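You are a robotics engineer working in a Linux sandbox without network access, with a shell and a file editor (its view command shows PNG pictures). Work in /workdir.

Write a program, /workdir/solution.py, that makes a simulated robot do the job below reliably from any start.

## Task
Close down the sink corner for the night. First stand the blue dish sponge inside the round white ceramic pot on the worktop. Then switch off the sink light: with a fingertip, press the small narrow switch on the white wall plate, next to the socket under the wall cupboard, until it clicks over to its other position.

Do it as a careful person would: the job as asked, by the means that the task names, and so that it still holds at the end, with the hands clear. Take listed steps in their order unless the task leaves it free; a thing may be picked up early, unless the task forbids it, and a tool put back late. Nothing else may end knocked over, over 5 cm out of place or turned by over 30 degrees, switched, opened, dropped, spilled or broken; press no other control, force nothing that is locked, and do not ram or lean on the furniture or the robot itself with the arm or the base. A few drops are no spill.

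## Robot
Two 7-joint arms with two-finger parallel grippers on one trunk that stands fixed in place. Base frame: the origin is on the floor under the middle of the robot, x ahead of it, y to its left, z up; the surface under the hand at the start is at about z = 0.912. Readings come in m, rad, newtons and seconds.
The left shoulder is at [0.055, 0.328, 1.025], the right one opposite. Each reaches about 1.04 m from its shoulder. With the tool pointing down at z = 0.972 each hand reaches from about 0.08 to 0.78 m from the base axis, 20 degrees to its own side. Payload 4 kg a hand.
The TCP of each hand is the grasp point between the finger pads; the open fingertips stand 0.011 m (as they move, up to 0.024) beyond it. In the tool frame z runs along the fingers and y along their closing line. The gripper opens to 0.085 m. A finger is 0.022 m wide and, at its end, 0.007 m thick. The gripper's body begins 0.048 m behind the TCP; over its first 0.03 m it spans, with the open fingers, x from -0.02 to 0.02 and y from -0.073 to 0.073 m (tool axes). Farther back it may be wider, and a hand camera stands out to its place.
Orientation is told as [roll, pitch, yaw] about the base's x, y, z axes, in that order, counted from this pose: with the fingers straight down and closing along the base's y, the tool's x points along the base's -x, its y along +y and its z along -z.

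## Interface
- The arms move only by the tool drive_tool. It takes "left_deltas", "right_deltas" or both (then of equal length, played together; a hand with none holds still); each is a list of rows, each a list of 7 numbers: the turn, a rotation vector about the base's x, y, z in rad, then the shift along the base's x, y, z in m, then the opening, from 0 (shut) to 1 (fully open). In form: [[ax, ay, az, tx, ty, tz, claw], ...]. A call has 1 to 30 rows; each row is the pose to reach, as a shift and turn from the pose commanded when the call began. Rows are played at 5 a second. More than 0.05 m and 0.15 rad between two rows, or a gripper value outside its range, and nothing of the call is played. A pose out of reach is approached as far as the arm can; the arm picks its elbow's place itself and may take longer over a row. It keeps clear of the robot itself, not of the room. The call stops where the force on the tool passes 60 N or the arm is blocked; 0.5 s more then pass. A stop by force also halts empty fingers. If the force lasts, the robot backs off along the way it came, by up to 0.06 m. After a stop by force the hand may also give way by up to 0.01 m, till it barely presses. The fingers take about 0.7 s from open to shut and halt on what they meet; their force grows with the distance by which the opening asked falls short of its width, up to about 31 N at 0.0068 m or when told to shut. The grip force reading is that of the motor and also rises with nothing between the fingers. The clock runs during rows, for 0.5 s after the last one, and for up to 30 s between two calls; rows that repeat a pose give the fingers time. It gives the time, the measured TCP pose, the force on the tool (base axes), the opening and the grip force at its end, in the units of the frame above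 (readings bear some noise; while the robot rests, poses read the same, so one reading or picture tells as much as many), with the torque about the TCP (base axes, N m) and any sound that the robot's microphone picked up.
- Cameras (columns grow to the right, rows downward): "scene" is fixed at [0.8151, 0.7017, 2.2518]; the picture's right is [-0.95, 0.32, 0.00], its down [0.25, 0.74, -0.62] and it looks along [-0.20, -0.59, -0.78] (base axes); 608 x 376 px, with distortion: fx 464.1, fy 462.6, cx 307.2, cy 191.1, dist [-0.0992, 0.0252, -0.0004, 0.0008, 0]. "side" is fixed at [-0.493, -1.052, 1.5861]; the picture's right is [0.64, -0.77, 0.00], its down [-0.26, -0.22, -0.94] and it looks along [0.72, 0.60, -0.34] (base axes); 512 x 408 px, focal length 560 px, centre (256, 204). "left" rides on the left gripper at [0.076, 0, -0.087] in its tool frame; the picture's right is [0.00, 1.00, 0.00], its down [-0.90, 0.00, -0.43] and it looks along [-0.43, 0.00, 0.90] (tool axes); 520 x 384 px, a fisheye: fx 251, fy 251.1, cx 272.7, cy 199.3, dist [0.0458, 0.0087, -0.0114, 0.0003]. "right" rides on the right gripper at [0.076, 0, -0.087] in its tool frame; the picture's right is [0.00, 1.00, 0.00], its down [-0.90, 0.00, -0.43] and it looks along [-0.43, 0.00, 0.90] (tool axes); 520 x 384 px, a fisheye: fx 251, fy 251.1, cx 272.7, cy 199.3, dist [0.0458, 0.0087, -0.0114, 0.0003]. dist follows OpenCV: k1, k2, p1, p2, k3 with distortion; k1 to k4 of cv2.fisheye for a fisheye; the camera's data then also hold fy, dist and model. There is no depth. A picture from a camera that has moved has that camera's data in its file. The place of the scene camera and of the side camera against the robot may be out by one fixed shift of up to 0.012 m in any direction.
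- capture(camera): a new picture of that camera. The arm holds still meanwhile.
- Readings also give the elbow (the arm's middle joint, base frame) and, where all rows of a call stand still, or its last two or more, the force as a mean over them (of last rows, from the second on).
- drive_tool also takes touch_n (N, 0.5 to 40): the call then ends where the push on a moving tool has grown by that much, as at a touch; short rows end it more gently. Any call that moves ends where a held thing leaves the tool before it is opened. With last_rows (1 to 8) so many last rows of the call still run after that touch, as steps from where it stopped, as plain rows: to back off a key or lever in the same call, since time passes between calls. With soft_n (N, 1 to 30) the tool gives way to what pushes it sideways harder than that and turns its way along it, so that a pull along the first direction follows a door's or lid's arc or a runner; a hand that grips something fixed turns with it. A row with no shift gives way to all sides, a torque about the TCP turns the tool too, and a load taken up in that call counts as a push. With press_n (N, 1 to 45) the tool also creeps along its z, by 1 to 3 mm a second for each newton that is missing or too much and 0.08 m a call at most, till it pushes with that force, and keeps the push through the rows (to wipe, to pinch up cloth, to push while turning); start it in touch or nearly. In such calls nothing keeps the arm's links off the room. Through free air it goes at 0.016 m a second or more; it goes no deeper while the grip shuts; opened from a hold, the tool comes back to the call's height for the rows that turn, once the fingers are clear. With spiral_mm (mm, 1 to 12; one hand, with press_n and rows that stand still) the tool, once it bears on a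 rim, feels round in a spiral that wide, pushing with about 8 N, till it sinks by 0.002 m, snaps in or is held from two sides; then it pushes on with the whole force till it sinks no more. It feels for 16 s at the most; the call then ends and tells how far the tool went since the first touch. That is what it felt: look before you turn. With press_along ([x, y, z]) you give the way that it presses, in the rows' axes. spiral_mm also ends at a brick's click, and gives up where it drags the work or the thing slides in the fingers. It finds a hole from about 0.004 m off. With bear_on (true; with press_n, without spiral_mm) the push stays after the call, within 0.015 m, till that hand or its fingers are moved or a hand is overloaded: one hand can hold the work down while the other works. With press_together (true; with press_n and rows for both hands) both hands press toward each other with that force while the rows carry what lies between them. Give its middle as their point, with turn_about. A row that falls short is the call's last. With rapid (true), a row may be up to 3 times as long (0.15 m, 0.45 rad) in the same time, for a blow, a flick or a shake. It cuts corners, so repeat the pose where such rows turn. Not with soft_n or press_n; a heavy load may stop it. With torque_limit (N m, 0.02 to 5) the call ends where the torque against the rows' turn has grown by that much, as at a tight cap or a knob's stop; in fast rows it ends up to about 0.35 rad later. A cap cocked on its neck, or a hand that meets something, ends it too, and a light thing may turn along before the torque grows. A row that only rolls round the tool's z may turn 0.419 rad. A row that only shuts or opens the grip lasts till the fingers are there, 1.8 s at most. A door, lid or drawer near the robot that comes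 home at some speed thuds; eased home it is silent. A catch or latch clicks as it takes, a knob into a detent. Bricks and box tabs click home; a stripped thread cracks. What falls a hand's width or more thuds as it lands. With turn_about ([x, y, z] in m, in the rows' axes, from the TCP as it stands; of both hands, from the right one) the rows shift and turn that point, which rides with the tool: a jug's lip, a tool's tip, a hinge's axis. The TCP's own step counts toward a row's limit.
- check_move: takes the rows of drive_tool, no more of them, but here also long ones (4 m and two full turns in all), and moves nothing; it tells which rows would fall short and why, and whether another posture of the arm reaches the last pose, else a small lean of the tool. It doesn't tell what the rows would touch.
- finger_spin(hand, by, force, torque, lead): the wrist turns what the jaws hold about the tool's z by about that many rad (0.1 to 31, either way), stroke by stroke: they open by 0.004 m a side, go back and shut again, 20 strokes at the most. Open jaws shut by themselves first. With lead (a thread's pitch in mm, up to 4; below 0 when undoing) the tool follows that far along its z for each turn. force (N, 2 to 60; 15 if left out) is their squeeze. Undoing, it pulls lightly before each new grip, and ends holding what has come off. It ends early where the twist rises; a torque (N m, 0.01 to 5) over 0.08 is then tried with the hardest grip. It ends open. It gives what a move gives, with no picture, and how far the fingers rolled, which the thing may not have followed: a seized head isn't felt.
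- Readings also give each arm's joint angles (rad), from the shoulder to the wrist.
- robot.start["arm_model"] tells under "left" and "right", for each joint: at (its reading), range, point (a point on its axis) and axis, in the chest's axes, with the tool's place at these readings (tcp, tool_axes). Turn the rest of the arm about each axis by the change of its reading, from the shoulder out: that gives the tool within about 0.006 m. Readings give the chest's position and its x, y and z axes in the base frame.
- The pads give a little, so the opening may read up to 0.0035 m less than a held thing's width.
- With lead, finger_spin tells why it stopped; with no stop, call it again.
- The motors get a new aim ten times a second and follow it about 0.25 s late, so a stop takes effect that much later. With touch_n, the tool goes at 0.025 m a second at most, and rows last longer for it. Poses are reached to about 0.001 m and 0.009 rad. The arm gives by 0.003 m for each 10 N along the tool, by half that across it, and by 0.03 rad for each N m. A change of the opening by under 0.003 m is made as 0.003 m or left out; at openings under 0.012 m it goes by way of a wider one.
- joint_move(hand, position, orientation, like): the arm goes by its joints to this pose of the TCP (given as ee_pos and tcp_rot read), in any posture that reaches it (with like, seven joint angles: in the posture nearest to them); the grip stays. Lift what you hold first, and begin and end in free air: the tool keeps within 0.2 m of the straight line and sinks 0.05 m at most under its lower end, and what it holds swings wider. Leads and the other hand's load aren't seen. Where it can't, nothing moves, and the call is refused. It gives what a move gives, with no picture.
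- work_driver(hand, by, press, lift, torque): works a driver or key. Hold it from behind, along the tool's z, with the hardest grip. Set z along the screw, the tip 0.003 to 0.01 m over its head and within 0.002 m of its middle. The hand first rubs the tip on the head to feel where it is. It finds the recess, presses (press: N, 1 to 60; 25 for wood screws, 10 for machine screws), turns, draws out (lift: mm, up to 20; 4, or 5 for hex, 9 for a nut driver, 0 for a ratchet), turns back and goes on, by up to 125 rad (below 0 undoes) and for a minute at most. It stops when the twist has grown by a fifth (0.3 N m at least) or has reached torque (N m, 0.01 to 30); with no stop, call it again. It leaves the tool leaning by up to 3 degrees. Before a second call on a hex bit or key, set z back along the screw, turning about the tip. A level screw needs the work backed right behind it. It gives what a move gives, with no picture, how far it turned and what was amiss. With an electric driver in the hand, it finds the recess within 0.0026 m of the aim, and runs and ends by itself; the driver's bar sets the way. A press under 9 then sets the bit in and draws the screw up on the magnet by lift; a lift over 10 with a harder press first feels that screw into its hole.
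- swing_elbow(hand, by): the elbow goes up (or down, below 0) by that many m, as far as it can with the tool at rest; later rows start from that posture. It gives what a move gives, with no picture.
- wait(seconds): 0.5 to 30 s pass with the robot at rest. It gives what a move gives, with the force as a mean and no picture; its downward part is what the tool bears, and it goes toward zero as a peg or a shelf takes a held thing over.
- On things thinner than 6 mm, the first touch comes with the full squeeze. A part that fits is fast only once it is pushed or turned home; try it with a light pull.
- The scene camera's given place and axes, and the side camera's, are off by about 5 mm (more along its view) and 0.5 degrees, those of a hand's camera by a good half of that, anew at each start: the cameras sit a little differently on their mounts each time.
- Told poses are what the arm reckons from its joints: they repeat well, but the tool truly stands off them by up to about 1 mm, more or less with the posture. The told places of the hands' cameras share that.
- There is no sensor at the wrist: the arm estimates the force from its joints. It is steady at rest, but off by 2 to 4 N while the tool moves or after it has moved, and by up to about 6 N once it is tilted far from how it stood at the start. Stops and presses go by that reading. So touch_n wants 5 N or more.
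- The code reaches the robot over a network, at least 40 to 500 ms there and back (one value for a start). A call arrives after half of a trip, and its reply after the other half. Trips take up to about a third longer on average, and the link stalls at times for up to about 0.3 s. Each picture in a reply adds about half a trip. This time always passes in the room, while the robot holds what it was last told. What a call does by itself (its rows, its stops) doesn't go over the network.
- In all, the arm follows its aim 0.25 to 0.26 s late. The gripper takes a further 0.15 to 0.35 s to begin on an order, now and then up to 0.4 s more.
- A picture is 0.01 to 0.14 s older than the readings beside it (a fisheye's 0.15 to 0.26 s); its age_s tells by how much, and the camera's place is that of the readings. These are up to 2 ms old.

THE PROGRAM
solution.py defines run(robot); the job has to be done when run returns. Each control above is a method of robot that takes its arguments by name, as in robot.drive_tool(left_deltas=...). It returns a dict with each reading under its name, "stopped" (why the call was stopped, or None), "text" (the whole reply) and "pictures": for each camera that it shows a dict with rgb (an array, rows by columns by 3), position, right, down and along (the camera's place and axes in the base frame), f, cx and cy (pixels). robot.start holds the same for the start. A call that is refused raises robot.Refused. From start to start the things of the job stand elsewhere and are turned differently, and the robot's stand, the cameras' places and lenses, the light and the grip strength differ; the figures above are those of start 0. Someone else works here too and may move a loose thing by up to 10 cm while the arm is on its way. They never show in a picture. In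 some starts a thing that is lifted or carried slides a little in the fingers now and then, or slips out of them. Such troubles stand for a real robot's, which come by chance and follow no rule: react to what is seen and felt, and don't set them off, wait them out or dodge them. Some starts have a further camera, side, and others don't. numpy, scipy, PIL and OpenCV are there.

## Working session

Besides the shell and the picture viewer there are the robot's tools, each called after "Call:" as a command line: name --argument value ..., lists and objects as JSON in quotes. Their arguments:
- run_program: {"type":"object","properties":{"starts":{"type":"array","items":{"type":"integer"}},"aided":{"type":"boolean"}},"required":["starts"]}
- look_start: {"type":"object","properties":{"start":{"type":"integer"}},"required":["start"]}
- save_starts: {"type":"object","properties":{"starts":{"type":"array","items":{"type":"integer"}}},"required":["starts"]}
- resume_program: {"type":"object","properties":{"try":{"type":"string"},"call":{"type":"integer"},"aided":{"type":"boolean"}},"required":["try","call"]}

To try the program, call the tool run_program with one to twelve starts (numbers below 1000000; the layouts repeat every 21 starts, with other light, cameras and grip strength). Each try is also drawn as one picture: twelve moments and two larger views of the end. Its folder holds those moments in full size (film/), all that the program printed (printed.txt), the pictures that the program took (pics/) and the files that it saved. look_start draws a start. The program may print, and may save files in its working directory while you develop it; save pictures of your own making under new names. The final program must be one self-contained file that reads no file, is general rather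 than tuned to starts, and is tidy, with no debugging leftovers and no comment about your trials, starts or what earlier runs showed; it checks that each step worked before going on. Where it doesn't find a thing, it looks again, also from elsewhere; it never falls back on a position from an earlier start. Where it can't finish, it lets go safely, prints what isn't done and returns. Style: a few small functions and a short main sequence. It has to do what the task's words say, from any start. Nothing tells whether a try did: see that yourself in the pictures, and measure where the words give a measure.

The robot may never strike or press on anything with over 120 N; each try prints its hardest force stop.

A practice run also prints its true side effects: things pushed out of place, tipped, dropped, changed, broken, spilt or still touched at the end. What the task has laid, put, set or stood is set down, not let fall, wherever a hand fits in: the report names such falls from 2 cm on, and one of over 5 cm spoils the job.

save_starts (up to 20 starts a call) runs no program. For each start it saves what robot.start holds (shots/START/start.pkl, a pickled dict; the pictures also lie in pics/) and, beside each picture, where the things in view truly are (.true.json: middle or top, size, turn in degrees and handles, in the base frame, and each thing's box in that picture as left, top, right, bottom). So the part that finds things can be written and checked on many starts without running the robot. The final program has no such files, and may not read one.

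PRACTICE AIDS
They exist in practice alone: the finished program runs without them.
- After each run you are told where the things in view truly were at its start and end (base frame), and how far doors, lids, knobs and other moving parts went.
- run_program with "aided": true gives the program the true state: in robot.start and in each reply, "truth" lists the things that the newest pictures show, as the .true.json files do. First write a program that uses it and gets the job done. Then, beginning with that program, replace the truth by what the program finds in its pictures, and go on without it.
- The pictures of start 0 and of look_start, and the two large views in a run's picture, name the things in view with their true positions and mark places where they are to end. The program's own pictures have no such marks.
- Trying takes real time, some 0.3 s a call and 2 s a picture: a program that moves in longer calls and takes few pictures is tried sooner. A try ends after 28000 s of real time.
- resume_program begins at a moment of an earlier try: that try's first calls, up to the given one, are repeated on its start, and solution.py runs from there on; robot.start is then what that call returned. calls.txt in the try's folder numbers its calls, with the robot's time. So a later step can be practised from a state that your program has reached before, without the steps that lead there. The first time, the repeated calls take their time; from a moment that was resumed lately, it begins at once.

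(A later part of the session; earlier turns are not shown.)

Call:
run_program --starts '[2100,2101,2102,2103,2104,2105,2106,2107,2108,2109,2110]'

```text
start 2100: the program ran to its end; ended at 86 s after 40 calls; force stops 0; side effects: none; picture: runs/016_start2100/film.png
truly, at the start (base frame, m): dish sponge middle [0.365, -0.621, 0.958]; sink light switch middle [0.821, -0.477, 1.197], turned to 25.0 degrees (shut -25.0, open 25.0); burner grate middle [0.301, -0.824, 0.931], turned -95.0 degrees; faucet spout middle [0.681, 0.246, 1.171], turned to 0.0 degrees (shut -10.0, open 85.0); front left burner knob middle [0.146, -0.786, 0.832], turned to 0.0 degrees (shut 0.0, open 160.0); left tip-out tray middle [0.299, 0.423, 0.774], turned to -0.0 degrees (shut 0.0, open 42.0); rear left burner knob middle [0.137, -0.88, 0.832], turned to 0.0 degrees (shut 0.0, open 160.0); paper towel roll middle [0.593, 0.705, 1.051], turned -95.0 degrees; dish soap pump middle [0.816, 0.362, 1.17], slid to -0.0 (shut 0.0, open 0.016)
truly, at the end (base frame, m): dish sponge middle [0.6, -0.593, 0.994]; sink light switch middle [0.821, -0.477, 1.188], turned to -25.0 degrees (shut -25.0, open 25.0); sponge pot middle [0.595, -0.592, 0.964], turned -120.0 degrees; faucet spout middle [0.681, 0.246, 1.171], turned to 0.0 degrees (shut -10.0, open 85.0); left tip-out tray middle [0.299, 0.423, 0.774], turned to -0.0 degrees (shut 0.0, open 42.0); kettle lid middle [0.569, -0.883, 1.083], turned -87.0 degrees; stove kettle middle [0.568, -0.869, 1.058], turned -87.0 degrees; paper towel roll middle [0.593, 0.705, 1.051], turned -95.0 degrees; dish soap pump middle [0.816, 0.362, 1.17], slid to -0.0 (shut 0.0, open 0.016)
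truly, parts that move: sink light switch turns from -25 (shut) to 25 (open) degrees: 25 at the start, -25 to 25 on the way, -25 at the end; faucet spout turns from -10 (shut) to 85 (open) degrees: 0 at the start, 0 to 0 on the way, 0 at the end; front left burner knob turns from 0 (shut) to 160 (open) degrees: 0 at the start, 0 to 0 on the way, 0 at the end; left tip-out tray turns from 0 (shut) to 42 (open) degrees: -0 at the start, -0 to -0 on the way, -0 at the end; rear left burner knob turns from 0 (shut) to 160 (open) degrees: 0 at the start, 0 to 0 on the way, 0 at the end; dish soap pump slides from 0 (shut) to 16 (open) mm: -0 at the start, -0 to -0 on the way, -0 at the end; top kitchen drawer slides from 0 (shut) to 360 (open) mm: 0 at the start, 0 to 0 on the way, 0 at the end; second kitchen drawer slides from 0 (shut) to 360 (open) mm: 0 at the start, 0 to 0 on the way, 0 at the end
Done: the sponge stands in the pot and the switch has clicked over.

start 2101: the program ran to its end; ended at 93 s after 42 calls; force stops 0; side effects: none; picture: runs/016_start2101/film.png
truly, at the start (base frame, m): dish sponge middle [0.387, 0.079, 0.958]; sink light switch middle [0.967, 0.129, 1.197], turned to 25.0 degrees (shut -25.0, open 25.0); burner grate middle [0.478, -0.26, 0.931], turned -90.0 degrees; rear left burner knob middle [0.319, -0.33, 0.832], turned to 0.0 degrees (shut 0.0, open 160.0); front left burner knob middle [0.32, -0.235, 0.832], turned to 0.0 degrees (shut 0.0, open 160.0); oven knob middle [0.318, -0.469, 0.832], turned to 0.0 degrees (shut 0.0, open 270.0); kettle lid middle [0.75, -0.297, 1.083], turned -82.0 degrees; stove kettle middle [0.748, -0.282, 1.058], turned -82.0 degrees; right tip-out tray middle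 [0.369, 0.503, 0.774], turned to -0.0 degrees (shut 0.0, open 42.0); burner grate middle [0.474, -0.68, 0.931], turned -90.0 degrees; rear right burner knob middle [0.317, -0.608, 0.832], turned to 0.0 degrees (shut 0.0, open 160.0); burner grate middle [0.748, -0.282, 0.931], turned -90.0 degrees
truly, at the end (base frame, m): dish sponge middle [0.654, 0.007, 0.994]; sink light switch middle [0.967, 0.129, 1.188], turned to -25.0 degrees (shut -25.0, open 25.0); sponge pot middle [0.65, 0.008, 0.964], turned 52.0 degrees; rear right burner knob middle [0.317, -0.608, 0.832], turned to 0.0 degrees (shut 0.0, open 160.0); front right burner knob middle [0.316, -0.703, 0.832], turned to 0.0 degrees (shut 0.0, open 160.0); oven knob middle [0.318, -0.469, 0.832], turned to 0.0 degrees (shut 0.0, open 270.0); burner grate middle [0.474, -0.68, 0.931], turned -90.0 degrees; kettle lid middle [0.75, -0.297, 1.083], turned -82.0 degrees; stove kettle middle [0.748, -0.282, 1.058], turned -82.0 degrees
truly, parts that move: sink light switch turns from -25 (shut) to 25 (open) degrees: 25 at the start, -25 to 25 on the way, -25 at the end; rear left burner knob turns from 0 (shut) to 160 (open) degrees: 0 at the start, 0 to 0 on the way, 0 at the end; front left burner knob turns from 0 (shut) to 160 (open) degrees: 0 at the start, 0 to 0 on the way, 0 at the end; oven knob turns from 0 (shut) to 270 (open) degrees: 0 at the start, 0 to 0 on the way, 0 at the end; right tip-out tray turns from 0 (shut) to 42 (open) degrees: -0 at the start, -0 to -0 on the way, -0 at the end; rear right burner knob turns from 0 (shut) to 160 (open) degrees: 0 at the start, 0 to 0 on the way, 0 at the end; front right burner knob turns from 0 (shut) to 160 (open) degrees: 0 at the start, 0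 to 0 on the way, 0 at the end; top kitchen drawer slides from 0 (shut) to 360 (open) mm: 0 at the start, 0 to 0 on the way, 0 at the end
Done: the sponge stands in the pot and the switch has clicked over.

start 2102: the program ran to its end; ended at 103 s after 40 calls; force stops 0; side effects: none; picture: runs/016_start2102/film.png
truly, at the start (base frame, m): dish sponge middle [0.455, -0.642, 0.958]; sink light switch middle [0.859, -0.468, 1.197], turned to 25.0 degrees (shut -25.0, open 25.0); faucet spout middle [0.636, 0.234, 1.171], turned to 0.0 degrees (shut -10.0, open 85.0); sponge pot middle [0.348, -0.451, 0.964], turned 115.0 degrees; front left burner knob middle [0.224, -0.853, 0.832], turned to 0.0 degrees (shut 0.0, open 160.0); burner grate middle [0.383, -0.873, 0.931], turned -89.0 degrees; left tip-out tray middle [0.237, 0.366, 0.774], turned to -0.0 degrees (shut 0.0, open 42.0); paper towel roll middle [0.444, 0.726, 1.051], turned -89.0 degrees; dish soap bottle middle [0.767, 0.365, 1.03], turned -89.0 degrees; rear left burner knob middle [0.226, -0.948, 0.832], turned to 0.0 degrees (shut 0.0, open 160.0)
truly, at the end (base frame, m): dish sponge middle [0.349, -0.449, 0.994]; sink light switch middle [0.859, -0.468, 1.188], turned to -25.0 degrees (shut -25.0, open 25.0); faucet spout middle [0.636, 0.234, 1.171], turned to 0.0 degrees (shut -10.0, open 85.0); paper towel roll middle [0.444, 0.726, 1.051], turned -89.0 degrees; dish soap bottle middle [0.767, 0.365, 1.03], turned -89.0 degrees; sponge pot middle [0.348, -0.451, 0.964], turned 115.0 degrees; kettle lid middle [0.655, -0.901, 1.083], turned -81.0 degrees; stove kettle middle [0.653, -0.886, 1.058], turned -81.0 degrees
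truly, parts that move: sink light switch turns from -25 (shut) to 25 (open) degrees: 25 at the start, -25 to 25 on the way, -25 at the end; faucet spout turns from -10 (shut) to 85 (open) degrees: 0 at the start, 0 to 0 on the way, 0 at the end; front left burner knob turns from 0 (shut) to 160 (open) degrees: 0 at the start, 0 to 0 on the way, 0 at the end; left tip-out tray turns from 0 (shut) to 42 (open) degrees: -0 at the start, -0 to -0 on the way, -0 at the end; rear left burner knob turns from 0 (shut) to 160 (open) degrees: 0 at the start, 0 to 0 on the way, 0 at the end; top kitchen drawer slides from 0 (shut) to 360 (open) mm: 0 at the start, 0 to 0 on the way, 0 at the end; right tip-out tray turns from 0 (shut) to 42 (open) degrees: -0 at the start, -0 to -0 on the way, -0 at the end
Done: the sponge stands in the pot and the switch has clicked over.

start 2103: the program ran to its end; ended at 88 s after 41 calls; force stops 0; side effects: none; picture: runs/016_start2103/film.png
truly, at the start (base frame, m): dish sponge middle [0.474, -0.668, 0.958]; sponge pot top [0.539, -0.403, 0.948], turned 15.0 degrees; sponge pot middle [0.539, -0.403, 0.964], turned 15.0 degrees; paper towel roll middle [0.38, 0.645, 1.051], turned -85.0 degrees; faucet spout middle [0.671, 0.22, 1.171], turned to 0.0 degrees (shut -10.0, open 85.0); left tip-out tray middle [0.265, 0.327, 0.774], turned to -0.0 degrees (shut 0.0, open 42.0); right tip-out tray middle [0.306, -0.151, 0.774], turned to -0.0 degrees (shut 0.0, open 42.0); dish soap pump middle [0.784, 0.358, 1.17], slid to -0.0 (shut 0.0, open 0.016); dish soap bottle middle [0.794, 0.359, 1.03], turned -85.0 degrees; top kitchen drawer middle [0.516, -0.549, 0.764], slid to 0.0 (shut 0.0, open 0.36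)
truly, at the end (base frame, m): dish sponge middle [0.542, -0.403, 0.994]; sponge pot top [0.539, -0.403, 0.948], turned 15.0 degrees; sink light switch middle [0.936, -0.467, 1.188], turned to -25.0 degrees (shut -25.0, open 25.0); paper towel roll middle [0.38, 0.645, 1.051], turned -85.0 degrees; faucet spout middle [0.671, 0.22, 1.171], turned to 0.0 degrees (shut -10.0, open 85.0); sponge pot middle [0.539, -0.403, 0.964], turned 15.0 degrees; left tip-out tray middle [0.265, 0.327, 0.774], turned to -0.0 degrees (shut 0.0, open 42.0); dish soap pump middle [0.784, 0.358, 1.17], slid to -0.0 (shut 0.0, open 0.016); dish soap bottle middle [0.794, 0.359, 1.03], turned -85.0 degrees; kettle lid middle [0.76, -0.912, 1.083], turned -77.0 degrees; stove kettle middle [0.756, -0.897, 1.058], turned -77.0 degrees
truly, parts that move: faucet spout turns from -10 (shut) to 85 (open) degrees: 0 at the start, 0 to 0 on the way, 0 at the end; left tip-out tray turns from 0 (shut) to 42 (open) degrees: -0 at the start, -0 to -0 on the way, -0 at the end; right tip-out tray turns from 0 (shut) to 42 (open) degrees: -0 at the start, -0 to -0 on the way, -0 at the end; dish soap pump slides from 0 (shut) to 16 (open) mm: -0 at the start, -0 to -0 on the way, -0 at the end; top kitchen drawer slides from 0 (shut) to 360 (open) mm: 0 at the start, 0 to 0 on the way, 0 at the end; sink light switch turns from -25 (shut) to 25 (open) degrees: 25 at the start, -25 to 25 on the way, -25 at the end
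Done: the sponge stands in the pot and the switch has clicked over.

start 2104: the program ran to its end; ended at 85 s after 39 calls; force stops 0; side effects: none; picture: runs/016_start2104/film.png
truly, at the start (base frame, m): dish sponge middle [0.318, -0.449, 0.958]; sponge pot top [0.662, -0.542, 0.948], turned 119.0 degrees; sink light switch middle [0.89, -0.572, 1.197], turned to 25.0 degrees (shut -25.0, open 25.0); paper towel roll middle [0.564, 0.617, 1.051], turned -95.0 degrees; left tip-out tray middle [0.365, 0.326, 0.774], turned to -0.0 degrees (shut 0.0, open 42.0); sponge pot middle [0.662, -0.542, 0.964], turned 119.0 degrees; right tip-out tray middle [0.323, -0.152, 0.774], turned to -0.0 degrees (shut 0.0, open 42.0); faucet spout middle [0.746, 0.151, 1.171], turned to 0.0 degrees (shut -10.0, open 85.0); top kitchen drawer middle [0.462, -0.58, 0.764], slid to 0.0 (shut 0.0, open 0.36)
truly, at the end (base frame, m): dish sponge middle [0.664, -0.54, 0.994]; sponge pot top [0.662, -0.542, 0.948], turned 119.0 degrees; sink light switch middle [0.89, -0.572, 1.188], turned to -25.0 degrees (shut -25.0, open 25.0); sponge pot middle [0.662, -0.542, 0.964], turned 119.0 degrees; paper towel roll middle [0.564, 0.617, 1.051], turned -95.0 degrees; left tip-out tray middle [0.365, 0.326, 0.774], turned to -0.0 degrees (shut 0.0, open 42.0); faucet spout middle [0.746, 0.151, 1.171], turned to 0.0 degrees (shut -10.0, open 85.0); stove kettle middle [0.639, -0.965, 1.058], turned -87.0 degrees
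truly, parts that move: sink light switch turns from -25 (shut) to 25 (open) degrees: 25 at the start, -25 to 25 on the way, -25 at the end; left tip-out tray turns from 0 (shut) to 42 (open) degrees: -0 at the start, -0 to -0 on the way, -0 at the end; right tip-out tray turns from 0 (shut) to 42 (open) degrees: -0 at the start, -0 to -0 on the way, -0 at the end; faucet spout turns from -10 (shut) to 85 (open) degrees: 0 at the start, 0 to 0 on the way, 0 at the end; top kitchen drawer slides from 0 (shut) to 360 (open) mm: 0 at the start, 0 to 0 on the way, 0 at the end; front left burner knob turns from 0 (shut) to 160 (open) degrees: 0 at the start, 0 to 0 on the way, 0 at the end; second kitchen drawer slides from 0 (shut) to 360 (open) mm: 0 at the start, 0 to 0 on the way, 0 at the end
Done: the sponge stands in the pot and the switch has clicked over.

start 2105: the program ran to its end; ended at 94 s after 42 calls; force stops 0; side effects: none; picture: runs/016_start2105/film.png
truly, at the start (base frame, m): dish sponge middle [0.551, -0.111, 0.958]; sink light switch middle [1.023, 0.033, 1.197], turned to 25.0 degrees (shut -25.0, open 25.0); burner grate middle [0.549, -0.374, 0.931], turned -88.0 degrees; front left burner knob middle [0.39, -0.354, 0.832], turned to 0.0 degrees (shut 0.0, open 160.0); rear left burner knob middle [0.392, -0.449, 0.832], turned to 0.0 degrees (shut 0.0, open 160.0); right tip-out tray middle [0.412, 0.385, 0.774], turned to -0.0 degrees (shut 0.0, open 42.0); oven knob middle [0.396, -0.588, 0.832], turned to 0.0 degrees (shut 0.0, open 270.0)
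truly, at the end (base frame, m): dish sponge middle [0.865, 0.107, 0.994]; sink light switch middle [1.023, 0.033, 1.188], turned to -25.0 degrees (shut -25.0, open 25.0); sponge pot middle [0.865, 0.107, 0.964], turned 16.0 degrees; oven knob middle [0.396, -0.588, 0.832], turned to 0.0 degrees (shut 0.0, open 270.0); rear right burner knob middle [0.4, -0.727, 0.832], turned to 0.0 degrees (shut 0.0, open 160.0)
truly, parts that move: sink light switch turns from -25 (shut) to 25 (open) degrees: 25 at the start, -25 to 25 on the way, -25 at the end; front left burner knob turns from 0 (shut) to 160 (open) degrees: 0 at the start, 0 to 0 on the way, 0 at the end; rear left burner knob turns from 0 (shut) to 160 (open) degrees: 0 at the start, 0 to 0 on the way, 0 at the end; right tip-out tray turns from 0 (shut) to 42 (open) degrees: -0 at the start, -0 to -0 on the way, -0 at the end; oven knob turns from 0 (shut) to 270 (open) degrees: 0 at the start, 0 to 0 on the way, 0 at the end; rear right burner knob turns from 0 (shut) to 160 (open) degrees: 0 at the start, 0 to 0 on the way, 0 at the end; top kitchen drawer slides from 0 (shut) to 360 (open) mm: 0 at the start, 0 to 0 on the way, 0 at the end; second kitchen drawer slides from 0 (shut) to 360 (open) mm: 0 at the start, 0 to 0 on the way, 0 at the end
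Done: the sponge stands in the pot and the switch has clicked over.

start 2106: the program ran to its end; ended at 97 s after 41 calls; force stops 0; side effects: none; picture: runs/016_start2106/film.png
truly, at the start (base frame, m): dish sponge middle [0.361, -0.388, 0.958]; sponge pot top [0.537, -0.283, 0.948], turned -146.0 degrees; sink light switch middle [0.811, -0.356, 1.197], turned to 25.0 degrees (shut -25.0, open 25.0); faucet spout middle [0.601, 0.351, 1.171], turned to 0.0 degrees (shut -10.0, open 85.0); sponge pot middle [0.537, -0.283, 0.964], turned -146.0 degrees; top kitchen drawer middle [0.386, -0.404, 0.764], slid to 0.0 (shut 0.0, open 0.36); faucet lever middle [0.722, 0.21, 0.996], turned to 0.0 degrees (shut 0.0, open 50.0); dish soap bottle middle [0.735, 0.479, 1.03], turned -90.0 degrees
truly, at the end (base frame, m): dish sponge middle [0.538, -0.284, 0.994]; sponge pot top [0.537, -0.283, 0.948], turned -146.0 degrees; sink light switch middle [0.811, -0.356, 1.188], turned to -25.0 degrees (shut -25.0, open 25.0); sponge pot middle [0.537, -0.283, 0.964], turned -146.0 degrees; paper towel roll middle [0.367, 0.798, 1.051], turned -90.0 degrees; kettle lid middle [0.599, -0.784, 1.083], turned -82.0 degrees; stove kettle middle [0.597, -0.77, 1.058], turned -82.0 degrees
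truly, parts that move: sink light switch turns from -25 (shut) to 25 (open) degrees: 25 at the start, -25 to 25 on the way, -25 at the end; faucet spout turns from -10 (shut) to 85 (open) degrees: 0 at the start, 0 to 0 on the way, 0 at the end; top kitchen drawer slides from 0 (shut) to 360 (open) mm: 0 at the start, 0 to 0 on the way, 0 at the end; faucet lever turns from 0 (shut) to 50 (open) degrees: 0 at the start, 0 to 0 on the way, 0 at the end
Done: the sponge stands in the pot and the switch has clicked over.

start 2107: the program ran to its end; ended at 96 s after 39 calls; force stops 0; side effects: none; picture: runs/016_start2107/film.png
truly, at the start (base frame, m): dish sponge middle [0.213, -0.63, 0.958]; sponge pot top [0.712, -0.473, 0.948], turned 95.0 degrees; paper towel roll middle [0.386, 0.592, 1.051], turned -90.0 degrees; faucet spout middle [0.6, 0.145, 1.171], turned to 0.0 degrees (shut -10.0, open 85.0); dish soap pump middle [0.723, 0.273, 1.17], slid to -0.0 (shut 0.0, open 0.016); dish soap bottle middle [0.734, 0.273, 1.03], turned -90.0 degrees; burner grate middle [0.326, -0.957, 0.931], turned -90.0 degrees; dishwasher tablet middle [0.617, 0.564, 0.919], turned -66.0 degrees; left tip-out tray middle [0.203, 0.284, 0.774], turned to -0.0 degrees (shut 0.0, open 42.0); front left burner knob middle [0.167, -0.934, 0.832], turned to 0.0 degrees (shut 0.0, open 160.0); top kitchen drawer middle [0.384, -0.609, 0.764], slid to 0.0 (shut 0.0, open 0.36); dishwasher tablet middle [0.629, 0.609, 0.919], turned -78.0 degrees
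truly, at the end (base frame, m): dish sponge middle [0.715, -0.471, 0.994]; sponge pot top [0.712, -0.473, 0.948], turned 95.0 degrees; sink light switch middle [0.809, -0.561, 1.188], turned to -25.0 degrees (shut -25.0, open 25.0); sponge pot middle [0.712, -0.473, 0.964], turned 95.0 degrees; paper towel roll middle [0.386, 0.592, 1.051], turned -90.0 degrees; faucet spout middle [0.6, 0.145, 1.171], turned to 0.0 degrees (shut -10.0, open 85.0); dish soap pump middle [0.723, 0.273, 1.17], slid to -0.0 (shut 0.0, open 0.016); dish soap bottle middle [0.734, 0.273, 1.03], turned -90.0 degrees; dishwasher tablet middle [0.617, 0.564, 0.919], turned -66.0 degrees; left tip-out tray middle [0.203, 0.284, 0.774], turned to -0.0 degrees (shut 0.0, open 42.0); dishwasher tablet middle [0.629, 0.609, 0.919], turned -78.0 degrees
truly, parts that move: faucet spout turns from -10 (shut) to 85 (open) degrees: 0 at the start, 0 to 0 on the way, 0 at the end; dish soap pump slides from 0 (shut) to 16 (open) mm: -0 at the start, -0 to -0 on the way, -0 at the end; left tip-out tray turns from 0 (shut) to 42 (open) degrees: -0 at the start, -0 to -0 on the way, -0 at the end; front left burner knob turns from 0 (shut) to 160 (open) degrees: 0 at the start, 0 to 0 on the way, 0 at the end; top kitchen drawer slides from 0 (shut) to 360 (open) mm: 0 at the start, 0 to 0 on the way, 0 at the end; right tip-out tray turns from 0 (shut) to 42 (open) degrees: -0 at the start, -0 to -0 on the way, -0 at the end; sink light switch turns from -25 (shut) to 25 (open) degrees: 25 at the start, -25 to 25 on the way, -25 at the end; rear left burner knob turns from 0 (shut) to 160 (open) degrees: 0 at the start, 0 to 0 on the way, 0 at the end
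Done: the sponge stands in the pot and the switch has clicked over.

start 2108: the program ran to its end; ended at 83 s after 40 calls; force stops 0; side effects: none; picture: runs/016_start2108/film.png
truly, at the start (base frame, m): dish sponge middle [0.36, -0.477, 0.958]; sink light switch middle [0.953, -0.361, 1.197], turned to 25.0 degrees (shut -25.0, open 25.0); sponge pot middle [0.555, -0.471, 0.964], turned 163.0 degrees; faucet spout middle [0.72, 0.337, 1.171], turned to 0.0 degrees (shut -10.0, open 85.0); left tip-out tray middle [0.319, 0.463, 0.774], turned to -0.0 degrees (shut 0.0, open 42.0); top kitchen drawer middle [0.53, -0.424, 0.764], slid to 0.0 (shut 0.0, open 0.36)
truly, at the end (base frame, m): dish sponge middle [0.556, -0.47, 0.994]; sink light switch middle [0.953, -0.361, 1.188], turned to -25.0 degrees (shut -25.0, open 25.0); faucet spout middle [0.72, 0.337, 1.171], turned to 0.0 degrees (shut -10.0, open 85.0); sponge pot middle [0.555, -0.471, 0.964], turned 163.0 degrees; left tip-out tray middle [0.319, 0.463, 0.774], turned to -0.0 degrees (shut 0.0, open 42.0); kettle lid middle [0.757, -0.797, 1.083], turned -80.0 degrees; stove kettle middle [0.754, -0.783, 1.058], turned -80.0 degrees
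truly, parts that move: sink light switch turns from -25 (shut) to 25 (open) degrees: 25 at the start, -25 to 25 on the way, -25 at the end; faucet spout turns from -10 (shut) to 85 (open) degrees: 0 at the start, 0 to 0 on the way, 0 at the end; left tip-out tray turns from 0 (shut) to 42 (open) degrees: -0 at the start, -0 to -0 on the way, -0 at the end; top kitchen drawer slides from 0 (shut) to 360 (open) mm: 0 at the start, 0 to 0 on the way, 0 at the end; front left burner knob turns from 0 (shut) to 160 (open) degrees: 0 at the start, 0 to 0 on the way, 0 at the end; rear left burner knob turns from 0 (shut) to 160 (open) degrees: 0 at the start, 0 to 0 on the way, 0 at the end; second kitchen drawer slides from 0 (shut) to 360 (open) mm: 0 at the start, 0 to 0 on the way, 0 at the end
Done: the sponge stands in the pot and the switch has clicked over.

start 2109: the program ran to its end; ended at 86 s after 43 calls; force stops 0; side effects: none; picture: runs/016_start2109/film.png
truly, at the start (base frame, m): dish sponge middle [0.585, 0.069, 0.958]; sink light switch middle [1.037, 0.015, 1.197], turned to 25.0 degrees (shut -25.0, open 25.0); burner grate middle [0.554, -0.382, 0.931], turned -90.0 degrees; front left burner knob middle [0.395, -0.359, 0.832], turned to 0.0 degrees (shut 0.0, open 160.0); rear left burner knob middle [0.396, -0.454, 0.832], turned to 0.0 degrees (shut 0.0, open 160.0); right tip-out tray middle [0.433, 0.38, 0.774], turned to -0.0 degrees (shut 0.0, open 42.0); oven knob middle [0.397, -0.593, 0.832], turned to 0.0 degrees (shut 0.0, open 270.0)
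truly, at the end (base frame, m): dish sponge middle [0.707, 0.086, 0.994]; sink light switch middle [1.037, 0.015, 1.188], turned to -25.0 degrees (shut -25.0, open 25.0); sponge pot middle [0.706, 0.085, 0.964], turned -83.0 degrees; oven knob middle [0.397, -0.593, 0.832], turned to 0.0 degrees (shut 0.0, open 270.0); rear right burner knob middle [0.398, -0.732, 0.832], turned to 0.0 degrees (shut 0.0, open 160.0)
truly, parts that move: sink light switch turns from -25 (shut) to 25 (open) degrees: 25 at the start, -25 to 25 on the way, -25 at the end; front left burner knob turns from 0 (shut) to 160 (open) degrees: 0 at the start, 0 to 0 on the way, 0 at the end; rear left burner knob turns from 0 (shut) to 160 (open) degrees: 0 at the start, 0 to 0 on the way, 0 at the end; right tip-out tray turns from 0 (shut) to 42 (open) degrees: -0 at the start, -0 to -0 on the way, -0 at the end; oven knob turns from 0 (shut) to 270 (open) degrees: 0 at the start, 0 to 0 on the way, 0 at the end; rear right burner knob turns from 0 (shut) to 160 (open) degrees: 0 at the start, 0 to 0 on the way, 0 at the end; top kitchen drawer slides from 0 (shut) to 360 (open) mm: 0 at the start, 0 to 0 on the way, 0 at the end; second kitchen drawer slides from 0 (shut) to 360 (open) mm: 0 at the start, 0 to 0 on the way, 0 at the end
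Done: the sponge stands in the pot and the switch has clicked over.

start 2110: the program ran to its end; ended at 83 s after 40 calls; force stops 0; side effects: none; picture: runs/016_start2110/film.png
truly, at the start (base frame, m): dish sponge middle [0.609, -0.519, 0.958]; sponge pot top [0.541, -0.301, 0.948], turned 119.0 degrees; sink light switch middle [0.988, -0.417, 1.197], turned to 25.0 degrees (shut -25.0, open 25.0); left tip-out tray middle [0.368, 0.418, 0.774], turned to -0.0 degrees (shut 0.0, open 42.0); front left burner knob middle [0.352, -0.8, 0.832], turned to 0.0 degrees (shut 0.0, open 160.0); faucet spout middle [0.767, 0.286, 1.171], turned to 0.0 degrees (shut -10.0, open 85.0); burner grate middle [0.511, -0.821, 0.931], turned -89.0 degrees; rear left burner knob middle [0.354, -0.895, 0.832], turned to 0.0 degrees (shut 0.0, open 160.0)
truly, at the end (base frame, m): dish sponge middle [0.544, -0.301, 0.994]; sponge pot top [0.541, -0.301, 0.948], turned 119.0 degrees; sink light switch middle [0.988, -0.417, 1.188], turned to -25.0 degrees (shut -25.0, open 25.0); left tip-out tray middle [0.368, 0.418, 0.774], turned to -0.0 degrees (shut 0.0, open 42.0); faucet spout middle [0.767, 0.286, 1.171], turned to 0.0 degrees (shut -10.0, open 85.0); sponge pot middle [0.541, -0.301, 0.964], turned 119.0 degrees; kettle lid middle [0.784, -0.849, 1.083], turned -81.0 degrees; stove kettle middle [0.781, -0.835, 1.058], turned -81.0 degrees
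truly, parts that move: sink light switch turns from -25 (shut) to 25 (open) degrees: 25 at the start, -25 to 25 on the way, -25 at the end; left tip-out tray turns from 0 (shut) to 42 (open) degrees: -0 at the start, -0 to -0 on the way, -0 at the end; front left burner knob turns from 0 (shut) to 160 (open) degrees: 0 at the start, 0 to 0 on the way, 0 at the end; faucet spout turns from -10 (shut) to 85 (open) degrees: 0 at the start, 0 to 0 on the way, 0 at the end; rear left burner knob turns from 0 (shut) to 160 (open) degrees: 0 at the start, 0 to 0 on the way, 0 at the end; top kitchen drawer slides from 0 (shut) to 360 (open) mm: 0 at the start, 0 to 0 on the way, 0 at the end; second kitchen drawer slides from 0 (shut) to 360 (open) mm: 0 at the start, 0 to 0 on the way, 0 at the end; right tip-out tray turns from 0 (shut) to 42 (open) degrees: -0 at the start, -0 to -0 on the way, -0 at the end
Done: the sponge stands in the pot and the switch has clicked over.
```

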